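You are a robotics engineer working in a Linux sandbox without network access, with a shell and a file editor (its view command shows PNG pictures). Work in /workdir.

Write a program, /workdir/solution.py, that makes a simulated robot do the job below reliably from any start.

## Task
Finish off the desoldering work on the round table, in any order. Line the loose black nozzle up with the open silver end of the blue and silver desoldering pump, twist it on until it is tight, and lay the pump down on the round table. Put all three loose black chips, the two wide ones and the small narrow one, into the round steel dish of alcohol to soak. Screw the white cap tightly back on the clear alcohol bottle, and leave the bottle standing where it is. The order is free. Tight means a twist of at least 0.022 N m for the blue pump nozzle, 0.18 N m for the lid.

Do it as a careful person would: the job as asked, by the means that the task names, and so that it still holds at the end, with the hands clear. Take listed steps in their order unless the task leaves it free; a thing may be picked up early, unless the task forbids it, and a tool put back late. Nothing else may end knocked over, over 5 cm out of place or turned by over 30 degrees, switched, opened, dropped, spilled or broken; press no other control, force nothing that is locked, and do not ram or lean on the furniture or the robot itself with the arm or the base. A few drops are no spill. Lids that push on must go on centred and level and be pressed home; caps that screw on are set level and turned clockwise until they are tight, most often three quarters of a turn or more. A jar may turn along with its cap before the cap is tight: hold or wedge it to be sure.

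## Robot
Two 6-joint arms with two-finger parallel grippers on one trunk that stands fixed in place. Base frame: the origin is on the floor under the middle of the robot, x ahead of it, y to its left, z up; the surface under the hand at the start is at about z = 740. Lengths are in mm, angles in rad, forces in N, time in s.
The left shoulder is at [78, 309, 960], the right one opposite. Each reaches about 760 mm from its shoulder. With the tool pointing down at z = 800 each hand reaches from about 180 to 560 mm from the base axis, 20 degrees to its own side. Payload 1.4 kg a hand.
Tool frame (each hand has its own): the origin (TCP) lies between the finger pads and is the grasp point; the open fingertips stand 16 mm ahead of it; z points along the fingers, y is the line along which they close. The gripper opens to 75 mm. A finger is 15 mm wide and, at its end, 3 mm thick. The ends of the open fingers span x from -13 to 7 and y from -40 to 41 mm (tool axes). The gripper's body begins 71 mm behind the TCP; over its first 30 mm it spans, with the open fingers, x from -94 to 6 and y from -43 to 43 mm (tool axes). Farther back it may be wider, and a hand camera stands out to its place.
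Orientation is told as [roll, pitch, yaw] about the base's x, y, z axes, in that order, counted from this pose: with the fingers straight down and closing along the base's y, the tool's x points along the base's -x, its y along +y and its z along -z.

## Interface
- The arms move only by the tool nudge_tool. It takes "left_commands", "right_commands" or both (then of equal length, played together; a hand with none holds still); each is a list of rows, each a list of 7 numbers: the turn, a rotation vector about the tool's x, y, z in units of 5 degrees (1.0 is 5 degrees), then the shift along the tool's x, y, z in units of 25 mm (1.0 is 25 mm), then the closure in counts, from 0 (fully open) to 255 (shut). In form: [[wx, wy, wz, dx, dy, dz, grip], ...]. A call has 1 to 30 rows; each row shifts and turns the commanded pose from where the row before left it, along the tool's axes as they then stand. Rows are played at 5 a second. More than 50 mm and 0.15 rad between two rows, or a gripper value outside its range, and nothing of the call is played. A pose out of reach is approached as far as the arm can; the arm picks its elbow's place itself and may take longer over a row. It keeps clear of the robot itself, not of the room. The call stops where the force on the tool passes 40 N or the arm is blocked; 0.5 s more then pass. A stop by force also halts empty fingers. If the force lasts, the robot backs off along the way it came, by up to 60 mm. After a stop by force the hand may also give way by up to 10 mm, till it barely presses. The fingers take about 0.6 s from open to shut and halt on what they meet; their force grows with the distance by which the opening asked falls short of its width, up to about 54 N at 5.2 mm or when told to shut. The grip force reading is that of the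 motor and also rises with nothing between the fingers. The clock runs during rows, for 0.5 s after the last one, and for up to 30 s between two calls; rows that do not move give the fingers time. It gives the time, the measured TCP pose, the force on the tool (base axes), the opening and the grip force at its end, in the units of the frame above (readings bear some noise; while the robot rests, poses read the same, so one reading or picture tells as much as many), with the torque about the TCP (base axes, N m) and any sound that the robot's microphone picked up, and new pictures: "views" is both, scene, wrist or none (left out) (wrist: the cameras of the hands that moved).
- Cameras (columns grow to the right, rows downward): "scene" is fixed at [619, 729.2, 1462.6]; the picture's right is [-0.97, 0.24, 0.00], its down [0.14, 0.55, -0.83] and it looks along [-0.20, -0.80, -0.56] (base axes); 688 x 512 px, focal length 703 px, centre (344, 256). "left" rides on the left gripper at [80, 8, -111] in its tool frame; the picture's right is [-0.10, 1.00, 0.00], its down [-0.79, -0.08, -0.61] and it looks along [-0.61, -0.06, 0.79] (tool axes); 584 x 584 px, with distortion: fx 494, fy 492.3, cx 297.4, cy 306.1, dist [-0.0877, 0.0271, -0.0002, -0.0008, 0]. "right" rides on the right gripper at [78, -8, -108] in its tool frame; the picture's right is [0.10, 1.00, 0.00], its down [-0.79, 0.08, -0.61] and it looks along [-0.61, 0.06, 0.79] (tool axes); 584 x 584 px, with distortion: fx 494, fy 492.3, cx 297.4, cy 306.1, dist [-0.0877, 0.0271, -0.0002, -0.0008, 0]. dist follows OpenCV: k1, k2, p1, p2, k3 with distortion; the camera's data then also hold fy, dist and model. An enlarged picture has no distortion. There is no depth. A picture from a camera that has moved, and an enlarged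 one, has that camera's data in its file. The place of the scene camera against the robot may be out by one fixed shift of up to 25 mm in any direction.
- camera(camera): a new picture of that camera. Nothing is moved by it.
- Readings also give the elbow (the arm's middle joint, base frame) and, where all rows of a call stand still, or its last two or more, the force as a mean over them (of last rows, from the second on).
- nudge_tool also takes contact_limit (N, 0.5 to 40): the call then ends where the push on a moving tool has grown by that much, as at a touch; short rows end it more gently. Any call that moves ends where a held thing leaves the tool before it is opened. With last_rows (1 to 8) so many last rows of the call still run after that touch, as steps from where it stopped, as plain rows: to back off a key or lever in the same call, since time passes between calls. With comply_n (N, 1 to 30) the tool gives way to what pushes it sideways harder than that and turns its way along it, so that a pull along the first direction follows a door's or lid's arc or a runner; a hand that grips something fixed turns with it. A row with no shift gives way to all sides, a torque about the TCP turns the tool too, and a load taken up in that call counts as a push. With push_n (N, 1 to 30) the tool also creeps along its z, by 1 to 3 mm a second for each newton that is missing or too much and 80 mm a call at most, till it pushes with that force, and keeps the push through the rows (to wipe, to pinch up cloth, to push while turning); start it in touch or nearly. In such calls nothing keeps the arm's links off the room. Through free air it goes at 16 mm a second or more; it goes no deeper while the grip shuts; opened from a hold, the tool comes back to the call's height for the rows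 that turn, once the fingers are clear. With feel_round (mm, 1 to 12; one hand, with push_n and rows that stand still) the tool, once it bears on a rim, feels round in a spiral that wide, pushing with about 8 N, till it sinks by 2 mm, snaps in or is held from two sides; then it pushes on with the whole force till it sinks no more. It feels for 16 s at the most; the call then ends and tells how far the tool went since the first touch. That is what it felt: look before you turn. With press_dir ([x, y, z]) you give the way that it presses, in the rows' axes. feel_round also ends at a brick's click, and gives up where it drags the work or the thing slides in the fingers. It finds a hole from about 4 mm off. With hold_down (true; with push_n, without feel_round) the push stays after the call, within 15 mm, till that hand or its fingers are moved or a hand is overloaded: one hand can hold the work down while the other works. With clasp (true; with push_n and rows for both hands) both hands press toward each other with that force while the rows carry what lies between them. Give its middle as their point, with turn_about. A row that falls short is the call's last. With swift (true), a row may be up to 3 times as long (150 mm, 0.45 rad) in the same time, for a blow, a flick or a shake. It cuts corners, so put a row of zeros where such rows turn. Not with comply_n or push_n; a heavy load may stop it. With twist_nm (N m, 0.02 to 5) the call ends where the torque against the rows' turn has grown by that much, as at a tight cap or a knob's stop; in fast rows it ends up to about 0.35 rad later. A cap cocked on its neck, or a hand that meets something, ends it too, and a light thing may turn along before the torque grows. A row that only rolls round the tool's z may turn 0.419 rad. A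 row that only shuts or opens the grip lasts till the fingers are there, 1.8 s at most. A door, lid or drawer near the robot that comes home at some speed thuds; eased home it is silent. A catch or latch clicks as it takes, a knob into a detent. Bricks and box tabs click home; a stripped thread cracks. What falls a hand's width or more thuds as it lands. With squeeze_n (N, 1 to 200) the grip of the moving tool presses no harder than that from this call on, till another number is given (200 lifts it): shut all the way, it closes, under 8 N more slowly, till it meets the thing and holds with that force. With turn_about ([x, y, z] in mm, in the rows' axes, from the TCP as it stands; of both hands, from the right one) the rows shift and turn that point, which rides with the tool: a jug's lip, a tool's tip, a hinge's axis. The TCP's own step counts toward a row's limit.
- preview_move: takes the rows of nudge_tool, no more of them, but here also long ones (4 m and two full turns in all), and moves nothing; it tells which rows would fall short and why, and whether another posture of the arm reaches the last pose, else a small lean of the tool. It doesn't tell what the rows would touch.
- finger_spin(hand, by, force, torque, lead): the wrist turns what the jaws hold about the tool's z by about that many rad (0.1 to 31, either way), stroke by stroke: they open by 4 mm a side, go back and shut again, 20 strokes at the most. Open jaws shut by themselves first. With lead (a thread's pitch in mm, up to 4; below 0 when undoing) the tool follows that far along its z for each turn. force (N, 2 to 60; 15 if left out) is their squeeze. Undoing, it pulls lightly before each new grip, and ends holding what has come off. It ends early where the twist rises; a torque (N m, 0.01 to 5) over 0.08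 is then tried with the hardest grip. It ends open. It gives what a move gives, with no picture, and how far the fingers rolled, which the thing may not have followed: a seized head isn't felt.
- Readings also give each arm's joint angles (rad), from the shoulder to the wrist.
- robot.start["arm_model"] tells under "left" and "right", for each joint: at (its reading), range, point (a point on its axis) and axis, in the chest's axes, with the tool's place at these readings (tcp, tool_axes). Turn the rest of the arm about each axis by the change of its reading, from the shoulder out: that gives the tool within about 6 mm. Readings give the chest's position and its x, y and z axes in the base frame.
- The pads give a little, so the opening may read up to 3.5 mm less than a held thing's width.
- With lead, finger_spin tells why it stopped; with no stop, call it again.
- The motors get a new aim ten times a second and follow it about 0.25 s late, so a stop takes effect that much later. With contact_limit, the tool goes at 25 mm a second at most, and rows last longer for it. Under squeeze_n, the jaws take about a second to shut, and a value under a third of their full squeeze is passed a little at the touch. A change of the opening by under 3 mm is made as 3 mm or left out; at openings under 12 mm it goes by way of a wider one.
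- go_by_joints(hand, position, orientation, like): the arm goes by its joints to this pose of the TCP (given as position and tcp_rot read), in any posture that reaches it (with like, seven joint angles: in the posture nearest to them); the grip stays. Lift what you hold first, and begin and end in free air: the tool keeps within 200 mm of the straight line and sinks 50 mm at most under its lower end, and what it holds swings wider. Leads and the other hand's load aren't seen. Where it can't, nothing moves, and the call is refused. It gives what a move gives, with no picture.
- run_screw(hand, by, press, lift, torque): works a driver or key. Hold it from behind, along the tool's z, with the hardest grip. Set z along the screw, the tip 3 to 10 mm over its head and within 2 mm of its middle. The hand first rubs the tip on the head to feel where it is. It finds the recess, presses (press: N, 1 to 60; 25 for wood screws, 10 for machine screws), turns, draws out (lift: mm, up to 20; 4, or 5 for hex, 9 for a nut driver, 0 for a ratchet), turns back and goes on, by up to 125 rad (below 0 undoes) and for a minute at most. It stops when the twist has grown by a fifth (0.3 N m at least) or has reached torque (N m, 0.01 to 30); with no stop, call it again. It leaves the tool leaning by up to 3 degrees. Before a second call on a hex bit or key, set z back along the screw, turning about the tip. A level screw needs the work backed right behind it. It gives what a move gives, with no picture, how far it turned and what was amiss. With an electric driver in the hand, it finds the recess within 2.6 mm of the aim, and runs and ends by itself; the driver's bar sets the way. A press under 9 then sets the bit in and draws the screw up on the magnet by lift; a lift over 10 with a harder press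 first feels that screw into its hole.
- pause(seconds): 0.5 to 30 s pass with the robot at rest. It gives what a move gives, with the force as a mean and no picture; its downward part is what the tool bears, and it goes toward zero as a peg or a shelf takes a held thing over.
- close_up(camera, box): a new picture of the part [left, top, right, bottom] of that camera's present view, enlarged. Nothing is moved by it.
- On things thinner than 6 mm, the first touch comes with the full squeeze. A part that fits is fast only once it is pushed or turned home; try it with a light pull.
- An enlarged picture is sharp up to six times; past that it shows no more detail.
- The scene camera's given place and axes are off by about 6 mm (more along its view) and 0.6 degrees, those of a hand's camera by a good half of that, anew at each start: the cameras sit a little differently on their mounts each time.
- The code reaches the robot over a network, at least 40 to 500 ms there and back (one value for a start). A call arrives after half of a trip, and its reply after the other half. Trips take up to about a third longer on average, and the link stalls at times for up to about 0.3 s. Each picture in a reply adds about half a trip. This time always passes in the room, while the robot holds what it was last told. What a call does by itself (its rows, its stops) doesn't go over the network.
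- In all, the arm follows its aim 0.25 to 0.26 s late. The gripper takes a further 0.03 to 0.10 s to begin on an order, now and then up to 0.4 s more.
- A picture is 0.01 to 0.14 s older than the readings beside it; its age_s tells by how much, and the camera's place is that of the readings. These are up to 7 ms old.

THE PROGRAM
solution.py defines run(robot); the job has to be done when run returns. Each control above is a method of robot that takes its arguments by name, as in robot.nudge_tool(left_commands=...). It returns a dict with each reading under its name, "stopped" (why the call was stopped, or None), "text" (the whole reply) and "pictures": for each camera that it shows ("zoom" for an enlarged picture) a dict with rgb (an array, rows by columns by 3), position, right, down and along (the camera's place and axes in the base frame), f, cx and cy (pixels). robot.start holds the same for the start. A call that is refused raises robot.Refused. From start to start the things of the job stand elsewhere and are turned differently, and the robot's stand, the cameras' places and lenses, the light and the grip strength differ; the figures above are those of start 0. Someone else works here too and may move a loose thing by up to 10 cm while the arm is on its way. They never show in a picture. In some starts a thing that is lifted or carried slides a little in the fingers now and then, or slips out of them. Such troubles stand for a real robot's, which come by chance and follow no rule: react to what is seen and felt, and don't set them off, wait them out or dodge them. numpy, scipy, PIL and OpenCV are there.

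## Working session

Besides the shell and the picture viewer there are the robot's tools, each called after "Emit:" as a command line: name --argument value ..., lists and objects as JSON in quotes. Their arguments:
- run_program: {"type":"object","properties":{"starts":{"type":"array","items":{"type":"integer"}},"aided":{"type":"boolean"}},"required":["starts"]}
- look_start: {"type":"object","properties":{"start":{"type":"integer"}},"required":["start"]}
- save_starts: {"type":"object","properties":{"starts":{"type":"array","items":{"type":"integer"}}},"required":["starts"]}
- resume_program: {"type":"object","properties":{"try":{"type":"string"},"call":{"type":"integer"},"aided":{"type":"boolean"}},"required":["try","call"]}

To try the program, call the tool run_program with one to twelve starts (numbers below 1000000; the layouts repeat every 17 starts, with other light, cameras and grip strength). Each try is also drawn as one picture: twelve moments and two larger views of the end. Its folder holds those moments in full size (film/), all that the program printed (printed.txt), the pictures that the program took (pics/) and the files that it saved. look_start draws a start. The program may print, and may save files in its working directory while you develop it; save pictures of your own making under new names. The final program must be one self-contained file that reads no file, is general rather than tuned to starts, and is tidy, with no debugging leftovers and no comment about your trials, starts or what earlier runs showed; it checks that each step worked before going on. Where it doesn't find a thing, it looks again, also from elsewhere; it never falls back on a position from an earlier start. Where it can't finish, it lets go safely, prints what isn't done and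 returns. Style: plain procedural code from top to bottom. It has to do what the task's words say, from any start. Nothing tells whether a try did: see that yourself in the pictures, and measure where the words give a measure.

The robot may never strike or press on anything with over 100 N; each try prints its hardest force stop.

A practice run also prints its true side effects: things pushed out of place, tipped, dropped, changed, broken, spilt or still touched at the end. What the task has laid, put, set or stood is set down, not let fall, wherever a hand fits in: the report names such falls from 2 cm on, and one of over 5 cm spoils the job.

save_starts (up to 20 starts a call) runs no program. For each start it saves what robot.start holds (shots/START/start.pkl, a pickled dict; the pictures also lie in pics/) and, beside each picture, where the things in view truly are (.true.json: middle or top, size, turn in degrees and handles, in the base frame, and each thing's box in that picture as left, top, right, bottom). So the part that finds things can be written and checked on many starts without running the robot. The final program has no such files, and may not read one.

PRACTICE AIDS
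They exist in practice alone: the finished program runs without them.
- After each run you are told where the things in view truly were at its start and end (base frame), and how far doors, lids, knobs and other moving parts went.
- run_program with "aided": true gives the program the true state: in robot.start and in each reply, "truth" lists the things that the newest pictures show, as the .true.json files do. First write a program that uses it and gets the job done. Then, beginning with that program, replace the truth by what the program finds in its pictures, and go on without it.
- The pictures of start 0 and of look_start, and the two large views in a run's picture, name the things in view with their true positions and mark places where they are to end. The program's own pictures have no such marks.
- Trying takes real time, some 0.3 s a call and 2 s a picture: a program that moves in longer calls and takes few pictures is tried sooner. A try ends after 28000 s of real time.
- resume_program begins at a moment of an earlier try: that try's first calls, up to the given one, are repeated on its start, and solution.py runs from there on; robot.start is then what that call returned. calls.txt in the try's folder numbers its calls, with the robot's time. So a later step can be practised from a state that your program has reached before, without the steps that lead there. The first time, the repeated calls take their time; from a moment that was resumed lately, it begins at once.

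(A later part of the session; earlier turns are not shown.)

Emit:
run_program --starts '[313,314,315,316,317,319,336,353,330,332,334,335]'

```text
start 313: the program ran to its end; ended at 685 s after 387 calls; force stops 0; side effects: none; picture: runs/041_start313/film.png
truly, at the start (base frame, mm): alcohol bottle middle [490.0, 130.0, 806.0], turned 3.0 degrees; salvaged KVM3618T driver chip middle [451.0, -67.0, 742.0], turned 90.0 degrees; wash dish middle [520.0, -107.0, 763.0], turned -140.0 degrees; salvaged KVM3618 driver chip middle [507.0, -225.0, 742.0], turned -158.0 degrees; logic chip middle [413.0, -110.0, 743.0], turned 36.0 degrees; blue desoldering pump middle [419.0, 21.0, 750.0], turned -52.0 degrees; round table top [566.0, 0.0, 740.0], turned -45.0 degrees; blue pump nozzle middle [368.0, -85.0, 753.0], turned -45.0 degrees; blue pump release button middle [430.0, 30.0, 761.0], slid to -0.0 (shut 0.0, open 2.0); lid middle [325.0, 71.0, 748.0], turned -45.0 degrees; blue pump plunger middle [469.0, 60.0, 753.0], slid to -0.0 (shut 0.0, open 26.0); blue soldering iron middle [659.0, -197.0, 755.0], turned -97.0 degrees
truly, at the end (base frame, mm): alcohol bottle middle [488.0, 130.0, 806.0], turned 1.0 degrees; salvaged KVM3618T driver chip middle [510.0, -93.0, 750.0], turned 14.0 degrees; wash dish middle [520.0, -107.0, 763.0], turned -140.0 degrees; salvaged KVM3618 driver chip middle [529.0, -119.0, 746.0], turned -155.0 degrees; logic chip middle [527.0, -84.0, 747.0], turned -7.0 degrees; blue desoldering pump middle [419.0, 24.0, 750.0], turned -53.0 degrees; round table top [566.0, 0.0, 740.0], turned -45.0 degrees
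truly, parts that move: blue pump release button slides from 0 (shut) to 2 (open) mm: -0 at the start, -0 to -0 on the way, -0 at the end; blue pump plunger slides from 0 (shut) to 26 (open) mm: -0 at the start, -0 to -0 on the way, -0 at the end; green pump plunger slides from 0 (shut) to 26 (open) mm: -0 at the start, -0 to -0 on the way, -0 at the end
An attempt to put a wide chip into the dish failed: the fingers missed the wide chip.
All steps are done.

start 314: the program ran to its end; ended at 693 s after 383 calls; force stops 0; side effects: none; picture: runs/041_start314/film.png
truly, at the start (base frame, mm): alcohol bottle middle [512.0, 118.0, 806.0], turned 123.0 degrees; salvaged KVM3618T driver chip middle [529.0, -233.0, 742.0], turned -76.0 degrees; wash dish middle [587.0, -134.0, 763.0], turned -45.0 degrees; salvaged KVM3618 driver chip middle [582.0, -293.0, 742.0], turned 19.0 degrees; logic chip middle [499.0, -122.0, 743.0], turned -137.0 degrees; blue desoldering pump middle [454.0, -14.0, 750.0], turned -52.0 degrees; round table top [601.0, -35.0, 740.0], turned -45.0 degrees; blue pump nozzle middle [403.0, -120.0, 753.0], turned -45.0 degrees; lid middle [361.0, 35.0, 748.0], turned -45.0 degrees; blue pump plunger middle [505.0, 25.0, 753.0], slid to -0.0 (shut 0.0, open 26.0)
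truly, at the end (base frame, mm): alcohol bottle middle [509.0, 115.0, 806.0], turned 121.0 degrees; wash dish middle [587.0, -134.0, 763.0], turned -45.0 degrees; salvaged KVM3618 driver chip middle [599.0, -117.0, 750.0], turned 156.0 degrees; logic chip middle [572.0, -141.0, 747.0], turned -70.0 degrees; blue desoldering pump middle [457.0, -10.0, 750.0], turned -52.0 degrees; round table top [601.0, -35.0, 740.0], turned -45.0 degrees
truly, parts that move: blue pump plunger slides from 0 (shut) to 26 (open) mm: -0 at the start, -0 to -0 on the way, -0 at the end; blue pump release button slides from 0 (shut) to 2 (open) mm: -0 at the start, -0 to -0 on the way, -0 at the end
All steps are done.

start 315: the program ran to its end; ended at 610 s after 373 calls; force stops 0; side effects: none; picture: runs/041_start315/film.png
truly, at the start (base frame, mm): alcohol bottle middle [422.0, 192.0, 806.0], turned -84.0 degrees; salvaged KVM3618T driver chip middle [390.0, -37.0, 742.0], turned 1.0 degrees; wash dish middle [516.0, -64.0, 763.0], turned -45.0 degrees; salvaged KVM3618 driver chip middle [375.0, -107.0, 742.0], turned -79.0 degrees; logic chip middle [448.0, -23.0, 743.0], turned 6.0 degrees; blue desoldering pump middle [384.0, 56.0, 750.0], turned -52.0 degrees; round table top [530.0, 35.0, 740.0], turned -45.0 degrees; lid middle [290.0, 106.0, 748.0], turned -45.0 degrees; blue pump nozzle middle [332.0, -49.0, 753.0], turned -45.0 degrees; blue pump release button middle [395.0, 65.0, 761.0], slid to -0.0 (shut 0.0, open 2.0); blue pump plunger middle [434.0, 95.0, 753.0], slid to -0.0 (shut 0.0, open 26.0); newspaper middle [621.0, 135.0, 744.0], its own corners [[462.0, 112.0, 740.0], [489.0, 82.0, 740.0], [687.0, 262.0, 740.0],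 [661.0, 291.0, 740.0]], 57% lying open; blue soldering iron middle [624.0, -161.0, 755.0], turned -97.0 degrees; white pocket screwdriver middle [650.0, -39.0, 746.0], turned 174.0 degrees
truly, at the end (base frame, mm): alcohol bottle middle [423.0, 186.0, 806.0], turned -83.0 degrees; salvaged KVM3618T driver chip middle [512.0, -50.0, 746.0], turned -156.0 degrees; wash dish middle [516.0, -64.0, 763.0], turned -45.0 degrees; salvaged KVM3618 driver chip middle [526.0, -77.0, 746.0], turned 31.0 degrees; logic chip middle [537.0, -48.0, 747.0], turned -66.0 degrees; blue desoldering pump middle [384.0, 57.0, 750.0], turned -52.0 degrees; round table top [530.0, 35.0, 740.0], turned -45.0 degrees; lid middle [423.0, 186.0, 868.0], turned 37.0 degrees
truly, parts that move: blue pump release button slides from 0 (shut) to 2 (open) mm: -0 at the start, -0 to -0 on the way, -0 at the end; blue pump plunger slides from 0 (shut) to 26 (open) mm: -0 at the start, -0 to -0 on the way, -0 at the end; green pump plunger slides from 0 (shut) to 26 (open) mm: -0 at the start, -0 to -0 on the way, -0 at the end
All steps are done.

start 316: the program ran to its end; ended at 676 s after 405 calls; force stops 0; side effects: none; picture: runs/041_start316/film.png
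truly, at the start (base frame, mm): alcohol bottle middle [464.0, 187.0, 806.0], turned 113.0 degrees; salvaged KVM3618T driver chip middle [459.0, -117.0, 742.0], turned 94.0 degrees; wash dish middle [542.0, -50.0, 763.0], turned 130.0 degrees; salvaged KVM3618 driver chip middle [511.0, -172.0, 742.0], turned 9.0 degrees; logic chip middle [476.0, -22.0, 743.0], turned 21.0 degrees; blue desoldering pump middle [454.0, 56.0, 750.0], turned -52.0 degrees; round table top [601.0, 35.0, 740.0], turned -45.0 degrees; blue pump nozzle middle [403.0, -49.0, 753.0], turned -45.0 degrees; lid middle [361.0, 106.0, 748.0], turned -45.0 degrees; blue pump release button middle [466.0, 65.0, 761.0], slid to -0.0 (shut 0.0, open 2.0); blue pump plunger middle [505.0, 95.0, 753.0], slid to -0.0 (shut 0.0, open 26.0)
truly, at the end (base frame, mm): alcohol bottle middle [465.0, 186.0, 806.0], turned 109.0 degrees; wash dish middle [542.0, -50.0, 763.0], turned 130.0 degrees; salvaged KVM3618 driver chip middle [552.0, -52.0, 752.0], turned -109.0 degrees; logic chip middle [543.0, -59.0, 747.0], turned 0.0 degrees; blue desoldering pump middle [461.0, 55.0, 750.0], turned -53.0 degrees; round table top [601.0, 35.0, 740.0], turned -45.0 degrees
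truly, parts that move: blue pump release button slides from 0 (shut) to 2 (open) mm: -0 at the start, -0 to -0 on the way, -0 at the end; blue pump plunger slides from 0 (shut) to 26 (open) mm: -0 at the start, -0 to -0 on the way, -0 at the end; green pump plunger slides from 0 (shut) to 26 (open) mm: -0 at the start, -0 to -0 on the way, -0 at the end
An attempt to put a wide chip into the dish failed: the wide chip slipped out of the right hand.
All steps are done.

start 317: the program ran to its end; ended at 583 s after 354 calls; force stops 0; side effects: none; picture: runs/041_start317/film.png
truly, at the start (base frame, mm): alcohol bottle middle [385.0, 107.0, 806.0], turned -52.0 degrees; salvaged KVM3618T driver chip middle [419.0, -53.0, 742.0], turned 50.0 degrees; wash dish middle [504.0, -76.0, 763.0], turned -157.0 degrees; salvaged KVM3618 driver chip middle [401.0, -125.0, 742.0], turned -158.0 degrees; logic chip middle [334.0, -51.0, 743.0], turned -13.0 degrees; blue desoldering pump middle [419.0, 21.0, 750.0], turned -52.0 degrees; round table top [566.0, 0.0, 740.0], turned -45.0 degrees; lid middle [325.0, 71.0, 748.0], turned -45.0 degrees; blue pump nozzle middle [368.0, -85.0, 753.0], turned -45.0 degrees; blue pump release button middle [430.0, 30.0, 761.0], slid to -0.0 (shut 0.0, open 2.0); blue pump plunger middle [469.0, 60.0, 753.0], slid to -0.0 (shut 0.0, open 26.0); newspaper middle [657.0, 100.0, 744.0], its own corners [[498.0, 76.0, 740.0], [524.0, 46.0, 740.0], [722.0, 227.0, 740.0], [697.0, 256.0, 740.0]], 57% lying open; blue soldering iron middle [659.0, -197.0, 755.0], turned -97.0 degrees; white pocket screwdriver middle [686.0, -75.0, 746.0], turned 174.0 degrees
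truly, at the end (base frame, mm): alcohol bottle middle [382.0, 109.0, 806.0], turned -59.0 degrees; salvaged KVM3618T driver chip middle [502.0, -58.0, 746.0], turned -172.0 degrees; wash dish middle [504.0, -76.0, 763.0], turned -157.0 degrees; logic chip middle [527.0, -68.0, 747.0], turned -80.0 degrees; blue desoldering pump middle [468.0, 100.0, 750.0], turned 14.0 degrees; round table top [566.0, 0.0, 740.0], turned -45.0 degrees
truly, parts that move: blue pump release button slides from 0 (shut) to 2 (open) mm: -0 at the start, -0 to -0 on the way, -0 at the end; blue pump plunger slides from 0 (shut) to 26 (open) mm: -0 at the start, -0 to -0 on the way, -0 at the end
All steps are done.

start 319: the program ran to its end; ended at 663 s after 417 calls; force stops 0; side effects: none; picture: runs/041_start319/film.png
truly, at the start (base frame, mm): alcohol bottle middle [496.0, 276.0, 806.0], turned 62.0 degrees; salvaged KVM3618T driver chip middle [509.0, 40.0, 742.0], turned -158.0 degrees; wash dish middle [552.0, -28.0, 763.0], turned -45.0 degrees; salvaged KVM3618 driver chip middle [502.0, -129.0, 742.0], turned 48.0 degrees; logic chip middle [512.0, -86.0, 743.0], turned -45.0 degrees; blue desoldering pump middle [419.0, 92.0, 750.0], turned -52.0 degrees; round table top [566.0, 71.0, 740.0], turned -45.0 degrees; blue pump nozzle middle [368.0, -14.0, 753.0], turned -45.0 degrees; lid middle [325.0, 141.0, 748.0], turned -45.0 degrees; blue pump release button middle [430.0, 100.0, 761.0], slid to -0.0 (shut 0.0, open 2.0); blue pump plunger middle [469.0, 130.0, 753.0], slid to -0.0 (shut 0.0, open 26.0)
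truly, at the end (base frame, mm): alcohol bottle middle [500.0, 273.0, 806.0], turned 56.0 degrees; salvaged KVM3618T driver chip middle [563.0, -31.0, 746.0], turned -109.0 degrees; wash dish middle [552.0, -28.0, 763.0], turned -45.0 degrees; salvaged KVM3618 driver chip middle [562.0, -13.0, 750.0], turned 59.0 degrees; logic chip middle [533.0, -35.0, 748.0], turned -62.0 degrees; blue desoldering pump middle [422.0, 88.0, 750.0], turned -49.0 degrees; round table top [566.0, 71.0, 740.0], turned -45.0 degrees; lid middle [500.0, 273.0, 868.0], turned -11.0 degrees
truly, parts that move: blue pump release button slides from 0 (shut) to 2 (open) mm: -0 at the start, -0 to -0 on the way, -0 at the end; blue pump plunger slides from 0 (shut) to 26 (open) mm: -0 at the start, -0 to -0 on the way, -0 at the end; green pump plunger slides from 0 (shut) to 26 (open) mm: -0 at the start, -0 to -0 on the way, -0 at the end
All steps are done.

start 336: the program ran to its end; ended at 639 s after 434 calls; force stops 0; side effects: none; picture: runs/041_start336/film.png
truly, at the start (base frame, mm): alcohol bottle middle [496.0, 276.0, 806.0], turned 62.0 degrees; salvaged KVM3618T driver chip middle [509.0, 40.0, 742.0], turned -158.0 degrees; wash dish middle [552.0, -28.0, 763.0], turned -45.0 degrees; salvaged KVM3618 driver chip middle [502.0, -129.0, 742.0], turned 48.0 degrees; logic chip middle [512.0, -86.0, 743.0], turned -45.0 degrees; blue desoldering pump middle [419.0, 92.0, 750.0], turned -52.0 degrees; round table top [566.0, 71.0, 740.0], turned -45.0 degrees; blue pump nozzle middle [368.0, -14.0, 753.0], turned -45.0 degrees; lid middle [325.0, 141.0, 748.0], turned -45.0 degrees; blue pump release button middle [430.0, 100.0, 761.0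], slid to -0.0 (shut 0.0, open 2.0); blue pump plunger middle [469.0, 130.0, 753.0], slid to -0.0 (shut 0.0, open 26.0)
truly, at the end (base frame, mm): alcohol bottle middle [496.0, 279.0, 806.0], turned 57.0 degrees; salvaged KVM3618T driver chip middle [557.0, -30.0, 746.0], turned -108.0 degrees; wash dish middle [552.0, -28.0, 763.0], turned -45.0 degrees; salvaged KVM3618 driver chip middle [562.0, -15.0, 751.0], turned 61.0 degrees; logic chip middle [531.0, -29.0, 748.0], turned -90.0 degrees; blue desoldering pump middle [422.0, 90.0, 750.0], turned -54.0 degrees; round table top [566.0, 71.0, 740.0], turned -45.0 degrees; lid middle [496.0, 279.0, 868.0], turned 3.0 degrees
truly, parts that move: blue pump release button slides from 0 (shut) to 2 (open) mm: -0 at the start, -0 to -0 on the way, -0 at the end; blue pump plunger slides from 0 (shut) to 26 (open) mm: -0 at the start, -0 to -0 on the way, -0 at the end; green pump plunger slides from 0 (shut) to 26 (open) mm: -0 at the start, -0 to -0 on the way, -0 at the end; green pump release button slides from 0 (shut) to 2 (open) mm: -0 at the start, -0 to -0 on the way, -0 at the end
All steps are done.

start 353: the program ran to its end; ended at 661 s after 430 calls; force stops 0; side effects: none; picture: runs/041_start353/film.png
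truly, at the start (base frame, mm): alcohol bottle middle [496.0, 276.0, 806.0], turned 62.0 degrees; salvaged KVM3618T driver chip middle [509.0, 40.0, 742.0], turned -158.0 degrees; wash dish middle [552.0, -28.0, 763.0], turned -45.0 degrees; salvaged KVM3618 driver chip middle [502.0, -129.0, 742.0], turned 48.0 degrees; logic chip middle [512.0, -86.0, 743.0], turned -45.0 degrees; blue desoldering pump middle [419.0, 92.0, 750.0], turned -52.0 degrees; round table top [566.0, 71.0, 740.0], turned -45.0 degrees; blue pump nozzle middle [368.0, -14.0, 753.0], turned -45.0 degrees; blue pump release button middle [430.0, 100.0, 761.0], slid to -0.0 (shut 0.0, open 2.0); lid middle [325.0, 141.0, 748.0], turned -45.0 degrees; blue pump plunger middle [469.0, 130.0, 753.0], slid to -0.0 (shut 0.0, open 26.0); blue soldering iron middle [659.0, -126.0, 755.0], turned -97.0 degrees; white pocket screwdriver middle [686.0, -4.0, 746.0], turned 174.0 degrees
truly, at the end (base frame, mm): alcohol bottle middle [493.0, 274.0, 806.0], turned 61.0 degrees; salvaged KVM3618T driver chip middle [555.0, -33.0, 746.0], turned -155.0 degrees; wash dish middle [552.0, -28.0, 763.0], turned -45.0 degrees; salvaged KVM3618 driver chip middle [555.0, -11.0, 750.0], turned 76.0 degrees; logic chip middle [582.0, -27.0, 748.0], turned -91.0 degrees; blue desoldering pump middle [420.0, 92.0, 750.0], turned -54.0 degrees; round table top [566.0, 71.0, 740.0], turned -45.0 degrees; lid middle [493.0, 274.0, 868.0], turned -3.0 degrees
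truly, parts that move: blue pump release button slides from 0 (shut) to 2 (open) mm: -0 at the start, -0 to -0 on the way, -0 at the end; blue pump plunger slides from 0 (shut) to 26 (open) mm: -0 at the start, -0 to -0 on the way, -0 at the end; green pump plunger slides from 0 (shut) to 26 (open) mm: -0 at the start, -0 to -0 on the way, -0 at the end; green pump release button slides from 0 (shut) to 2 (open) mm: -0 at the start, -0 to -0 on the way, -0 at the end
All steps are done.

start 330: the program ran to its end; ended at 720 s after 477 calls; force stops 0; side effects: none; picture: runs/041_start330/film.png
truly, at the start (base frame, mm): alcohol bottle middle [490.0, 129.0, 806.0], turned 3.0 degrees; salvaged KVM3618T driver chip middle [451.0, -67.0, 742.0], turned 90.0 degrees; wash dish middle [520.0, -107.0, 763.0], turned -140.0 degrees; salvaged KVM3618 driver chip middle [507.0, -225.0, 742.0], turned -158.0 degrees; logic chip middle [413.0, -110.0, 743.0], turned 36.0 degrees; blue desoldering pump middle [419.0, 21.0, 750.0], turned -52.0 degrees; round table top [566.0, 0.0, 740.0], turned -45.0 degrees; blue pump nozzle middle [368.0, -85.0, 753.0], turned -45.0 degrees; lid middle [325.0, 71.0, 748.0], turned -45.0 degrees; blue pump release button middle [430.0, 30.0, 761.0], slid to -0.0 (shut 0.0, open 2.0); blue pump plunger middle [469.0, 60.0, 753.0], slid to -0.0 (shut 0.0, open 26.0)
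truly, at the end (base frame, mm): alcohol bottle middle [487.0, 128.0, 806.0], turned 1.0 degrees; salvaged KVM3618T driver chip middle [508.0, -92.0, 750.0], turned 16.0 degrees; wash dish middle [520.0, -107.0, 763.0], turned -140.0 degrees; logic chip middle [527.0, -87.0, 747.0], turned 0.0 degrees; blue desoldering pump middle [422.0, 19.0, 750.0], turned -53.0 degrees; round table top [566.0, 0.0, 740.0], turned -45.0 degrees
truly, parts that move: blue pump release button slides from 0 (shut) to 2 (open) mm: -0 at the start, -0 to -0 on the way, -0 at the end; blue pump plunger slides from 0 (shut) to 26 (open) mm: -0 at the start, -0 to -0 on the way, -0 at the end
An attempt to put a wide chip into the dish failed: the wide chip is not where it was.
All steps are done.

start 332: the program ran to its end; ended at 1133 s after 544 calls; force stops 0; side effects: none; picture: runs/041_start332/film.png
truly, at the start (base frame, mm): alcohol bottle middle [422.0, 192.0, 806.0], turned -84.0 degrees; salvaged KVM3618T driver chip middle [390.0, -37.0, 742.0], turned 1.0 degrees; wash dish middle [516.0, -64.0, 763.0], turned -45.0 degrees; salvaged KVM3618 driver chip middle [375.0, -107.0, 742.0], turned -79.0 degrees; logic chip middle [448.0, -23.0, 743.0], turned 6.0 degrees; blue desoldering pump middle [384.0, 56.0, 750.0], turned -52.0 degrees; round table top [530.0, 35.0, 740.0], turned -45.0 degrees; lid middle [290.0, 106.0, 748.0], turned -45.0 degrees; blue pump release button middle [395.0, 65.0, 761.0], slid to -0.0 (shut 0.0, open 2.0); blue pump plunger middle [434.0, 95.0, 753.0], slid to -0.0 (shut 0.0, open 26.0); blue pump nozzle middle [332.0, -49.0, 753.0], turned -45.0 degrees; newspaper middle [621.0, 135.0, 744.0], its own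 corners [[462.0, 112.0, 740.0], [489.0, 82.0, 740.0], [687.0, 262.0, 740.0], [661.0, 291.0, 740.0]], 57% lying open
truly, at the end (base frame, mm): alcohol bottle middle [426.0, 190.0, 806.0], turned -85.0 degrees; wash dish middle [516.0, -64.0, 763.0], turned -45.0 degrees; blue desoldering pump middle [386.0, 56.0, 750.0], turned -53.0 degrees; round table top [530.0, 35.0, 740.0], turned -45.0 degrees; lid middle [426.0, 190.0, 868.0], turned 35.0 degrees
truly, parts that move: blue pump release button slides from 0 (shut) to 2 (open) mm: -0 at the start, -0 to -0 on the way, -0 at the end; blue pump plunger slides from 0 (shut) to 26 (open) mm: -0 at the start, -0 to -0 on the way, -0 at the end
An attempt to screw the cap on the bottle failed: the right hand did not get where it was sent.
An attempt to put a wide chip into the dish failed: the fingers missed the wide chip.
An attempt to put a wide chip into the dish failed: the right hand did not get where it was sent.
All steps are done.

start 334: the program ran to its end; ended at 640 s after 393 calls; force stops 0; side effects: none; picture: runs/041_start334/film.png
truly, at the start (base frame, mm): alcohol bottle middle [385.0, 107.0, 806.0], turned -52.0 degrees; salvaged KVM3618T driver chip middle [419.0, -53.0, 742.0], turned 50.0 degrees; wash dish middle [504.0, -75.0, 763.0], turned -157.0 degrees; salvaged KVM3618 driver chip middle [401.0, -125.0, 742.0], turned -158.0 degrees; logic chip middle [334.0, -51.0, 743.0], turned -13.0 degrees; blue desoldering pump middle [419.0, 21.0, 750.0], turned -52.0 degrees; round table top [566.0, 0.0, 740.0], turned -45.0 degrees; lid middle [325.0, 71.0, 748.0], turned -45.0 degrees; blue pump nozzle middle [368.0, -85.0, 753.0], turned -45.0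 degrees; blue pump release button middle [430.0, 30.0, 761.0], slid to -0.0 (shut 0.0, open 2.0); blue pump plunger middle [469.0, 60.0, 753.0], slid to -0.0 (shut 0.0, open 26.0); newspaper middle [657.0, 100.0, 744.0], its own corners [[498.0, 76.0, 740.0], [524.0, 46.0, 740.0], [722.0, 227.0, 740.0], [697.0, 256.0, 740.0]], 57% lying open; blue soldering iron middle [659.0, -197.0, 755.0], turned -97.0 degrees; white pocket screwdriver middle [686.0, -74.0, 746.0], turned 174.0 degrees
truly, at the end (base frame, mm): alcohol bottle middle [385.0, 103.0, 806.0], turned -60.0 degrees; salvaged KVM3618T driver chip middle [504.0, -61.0, 746.0], turned -172.0 degrees; wash dish middle [504.0, -75.0, 763.0], turned -157.0 degrees; salvaged KVM3618 driver chip middle [512.0, -95.0, 746.0], turned -150.0 degrees; logic chip middle [533.0, -69.0, 748.0], turned -66.0 degrees; blue desoldering pump middle [468.0, 101.0, 750.0], turned 16.0 degrees; round table top [566.0, 0.0, 740.0], turned -45.0 degrees
truly, parts that move: blue pump release button slides from 0 (shut) to 2 (open) mm: -0 at the start, -0 to -0 on the way, -0 at the end; blue pump plunger slides from 0 (shut) to 26 (open) mm: -0 at the start, -0 to -0 on the way, -0 at the end; green pump plunger slides from 0 (shut) to 26 (open) mm: -0 at the start, -0 to -0 on the way, -0 at the end
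All steps are done.

start 335: the program ran to its end; ended at 690 s after 409 calls; force stops 0; side effects: none; picture: runs/041_start335/film.png
truly, at the start (base frame, mm): alcohol bottle middle [473.0, 158.0, 806.0], turned -89.0 degrees; salvaged KVM3618T driver chip middle [423.0, -198.0, 742.0], turned -39.0 degrees; wash dish middle [490.0, -101.0, 763.0], turned 24.0 degrees; salvaged KVM3618 driver chip middle [452.0, -245.0, 742.0], turned -88.0 degrees; logic chip middle [385.0, -139.0, 743.0], turned 55.0 degrees; blue desoldering pump middle [384.0, -14.0, 750.0], turned -52.0 degrees; round table top [530.0, -35.0, 740.0], turned -45.0 degrees; blue pump nozzle middle [332.0, -120.0, 753.0], turned -45.0 degrees; blue pump release button middle [395.0, -6.0, 761.0], slid to -0.0 (shut 0.0, open 2.0); lid middle [290.0, 35.0, 748.0], turned -45.0 degrees; blue pump plunger middle [434.0, 24.0, 753.0], slid to -0.0 (shut 0.0, open 26.0); white pocket screwdriver middle [650.0, -110.0, 746.0], turned 174.0 degrees; blue soldering iron middle [624.0, -232.0, 755.0], turned -97.0 degrees
truly, at the end (base frame, mm): alcohol bottle middle [474.0, 157.0, 806.0], turned -87.0 degrees; salvaged KVM3618T driver chip middle [474.0, -88.0, 746.0], turned -129.0 degrees; wash dish middle [490.0, -101.0, 763.0], turned 24.0 degrees; logic chip middle [506.0, -127.0, 748.0], turned -153.0 degrees; blue desoldering pump middle [386.0, -16.0, 750.0], turned -50.0 degrees; round table top [530.0, -35.0, 740.0], turned -45.0 degrees
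truly, parts that move: blue pump release button slides from 0 (shut) to 2 (open) mm: -0 at the start, -0 to -0 on the way, -0 at the end; blue pump plunger slides from 0 (shut) to 26 (open) mm: -0 at the start, -0 to -0 on the way, -0 at the end; green pump plunger slides from 0 (shut) to 26 (open) mm: -0 at the start, -0 to -0 on the way, -0 at the end
An attempt to put a wide chip into the dish failed: the fingers missed the wide chip.
All steps are done.
```

View /workdir/runs/041_start332/film.png

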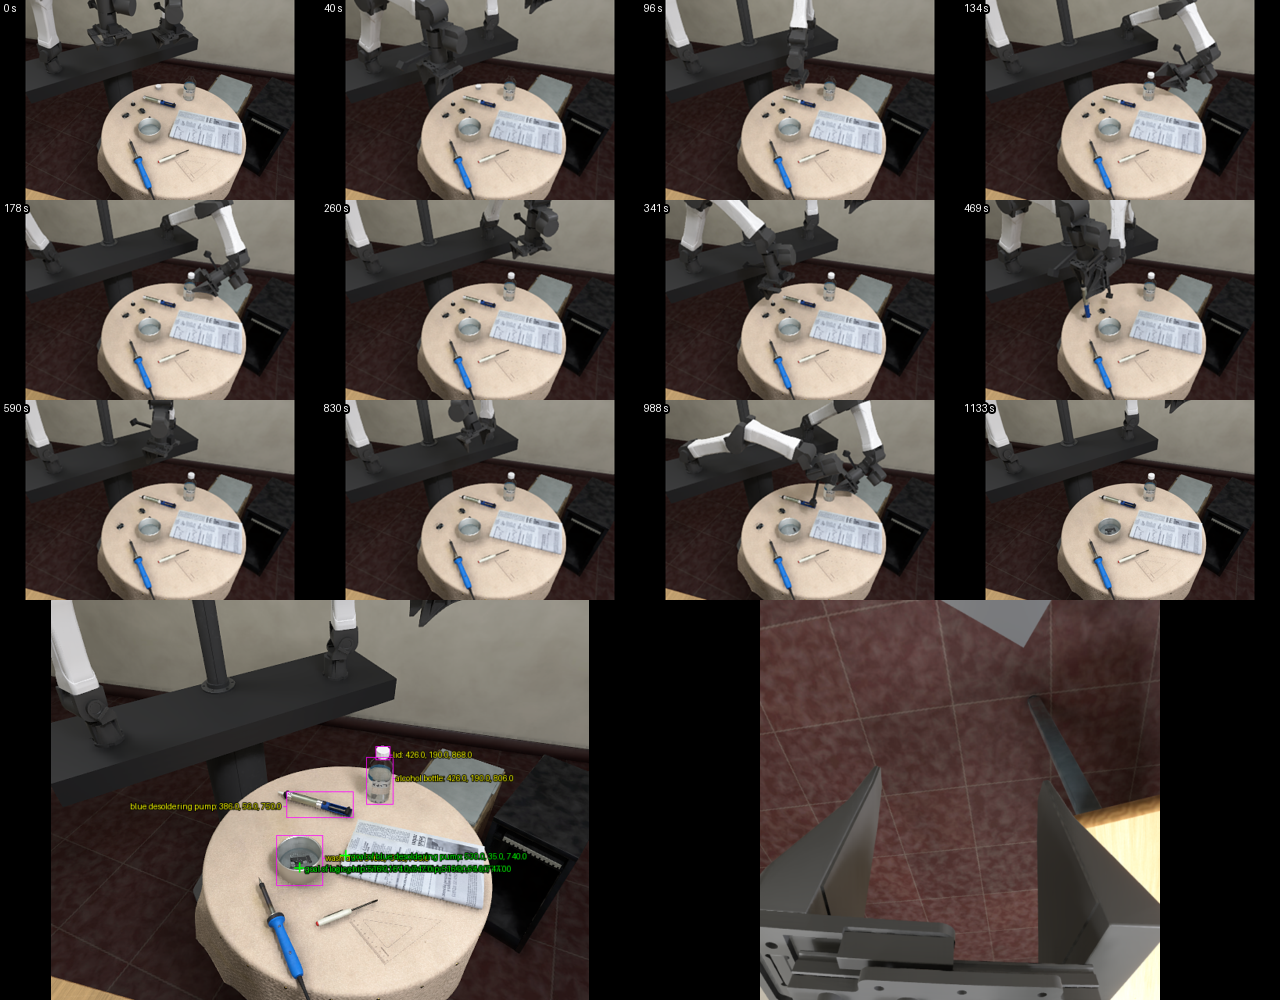

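```bash
cd /workdir; ls runs/041_start332 runs/041_start332/film; ls runs/041_start332/pics | tail -20; cat dev/calls.py | head -30; ls dev
```

```text
runs/041_start332:
calls.txt
film
film.png
pics
printed.txt
solution.py

runs/041_start332/film:
00_0s.png
01_40s.png
02_96s.png
03_134s.png
04_178s.png
05_260s.png
06_341s.png
07_469s.png
08_590s.png
09_830s.png
10_988s.png
11_1133s.png
513_right.json
513_right.png
514_zoom.json
514_zoom.png
532_right.json
532_right.png
536_right.json
536_right.png
545_right.json
545_right.png
558_right.json
558_right.png
566_right.json
566_right.png
569_right.json
569_right.png
578_right.json
578_right.png
590_right.json
590_right.png
from ld import *
run=sys.argv[1]; LOG,F=replay(run); rd={}
want=set()
for a in sys.argv[3:]:
    lo,hi=map(int,a.split('-')); want|=set(range(lo,hi+1))
hands={'l':['left'],'r':['right'],'b':['left','right']}[sys.argv[2]]
for i,(n,a,r,p) in enumerate(LOG):
    rd.update(r)
    if i not in want: continue
    state['readings']=rd
    rows={k[0]:(len(v),v[-1][6]) for k,v in a.items() if 'commands' in k}
    s=f"{i} {n[:5]} {rows} {[v for k,v in a.items() if 'commands' not in k and k!='box']}"
    if n=='nudge_tool':
        for h in hands: s+=f" | {h[0]} {np.round(tool_pose(h)[0],1)} w{rd[h+'_grip_width']} g{rd[h+'_grip_force']} F{rd[h+'_force']}"
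    s+=' '+' '.join(l[:100] for l in r['text'].split('\n') if l.strip() and not any(l.startswith(x) for x in('left_','right_','chest','time','taken','left joints allow','right joints allow')) and 'times;' not in l)
    print(s.replace("'",''))
build.sh
bv.pkl
cal
calls.py
dishes.py
e1.py
e10.py
e11.py
e12.py
e2.py
e3.py
e4.py
e5.py
e6.py
e7.py
e8.py
e9.py
ed.py
fake.py
final1.py
joints.py
kin.py
lay
lay.py
ld.py
lib0.py
m0.png
m1.png
m2.png
map10.png
map2.png
map4.png
mkset.py
mont.py
o0.txt
o1.txt
p
p_036
reg.py
reg10.pkl
reg2.pkl
reg4.pkl
rs.py
seat.pkl
set
sol.py
summ.py
t1.py
t10.py
t11.py
t12.py
t13.py
t14.py
t15.py
t16.py
t17.py
t18.py
t19.py
t2.py
t20.py
t21.py
t22.py
t23.py
t24.py
t25.py
t26.py
t27.py
t28.py
t29.py
t3.py
t30.py
t31.py
t32.py
t33.py
t34.py
t35.py
t36.py
t37.py
t38.py
t39.py
t4.py
t40.py
t41.py
t42.py
t43.py
t44.py
t45.py
t46.py
t47.py
t48.py
t49.py
t5.py
t50.py
t51.py
t52.py
t53.py
t54.py
t55.py
t56.py
t57.py
t6.py
t60.py
t61.py
t62.py
t63.py
t64.py
t65.py
t66.py
t67.py
t68.py
t69.py
t7.py
t70.py
t71.py
t72.py
t73.py
t74.py
t75.py
t76.py
t77.py
t78.py
t79.py
t8.py
t80.py
t81.py
t82.py
t83.py
t84.py
t85.py
t86.py
t87.py
t88.py
t89.py
t9.py
t90.py
t91.py
t92.py
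t93.py
t94.py
tr.sh
two.pkl
undefined.py
v.png
vis0.py
x1.py
x10.py
x11.py
x12.py
x13.py
x2.py
x20.py
x21.py
x22.py
x23.py
x24.py
x25.py
x3.py
x4.py
x5.py
x6.py
x7.py
x8.py
x9.py
```

```bash
cd /workdir; cat > /tmp/ends.py <<'E'
import sys,glob,os,json,cv2,numpy as np
run=sys.argv[1]
A=[];B=[]
for d in sorted(glob.glob(f'runs/{run}_start*')):
    s=d.split('start')[1]
    f=sorted(glob.glob(d+'/film/*.png'))[-1]
    im=cv2.imread(f); h,w=im.shape[:2]
    c=im[int(h*.3):int(h*.85),int(w*.2):int(w*.85)]
    c=cv2.resize(c,(520,330),interpolation=cv2.INTER_CUBIC); cv2.putText(c,s,(5,22),0,.8,(0,255,255),2); A.append(c)
    p=[q for q in sorted(glob.glob(d+'/pics/*.png')) if q.endswith(('right.png','left.png'))][-1]
    c=cv2.imread(p)[40:480,72:512]; c=cv2.resize(c,(390,390)); cv2.putText(c,s,(5,22),0,.8,(0,255,255),2); B.append(c)
def grid(L,n):
    while len(L)%n: L.append(np.zeros_like(L[0]))
    return np.vstack([np.hstack(L[i:i+n]) for i in range(0,len(L),n)])
cv2.imwrite(f'/tmp/end_{run}.png',grid(A,3)); cv2.imwrite(f'/tmp/dish_{run}.png',grid(B,4))
E
python3 /tmp/ends.py 041
```

```text
(no output)
```

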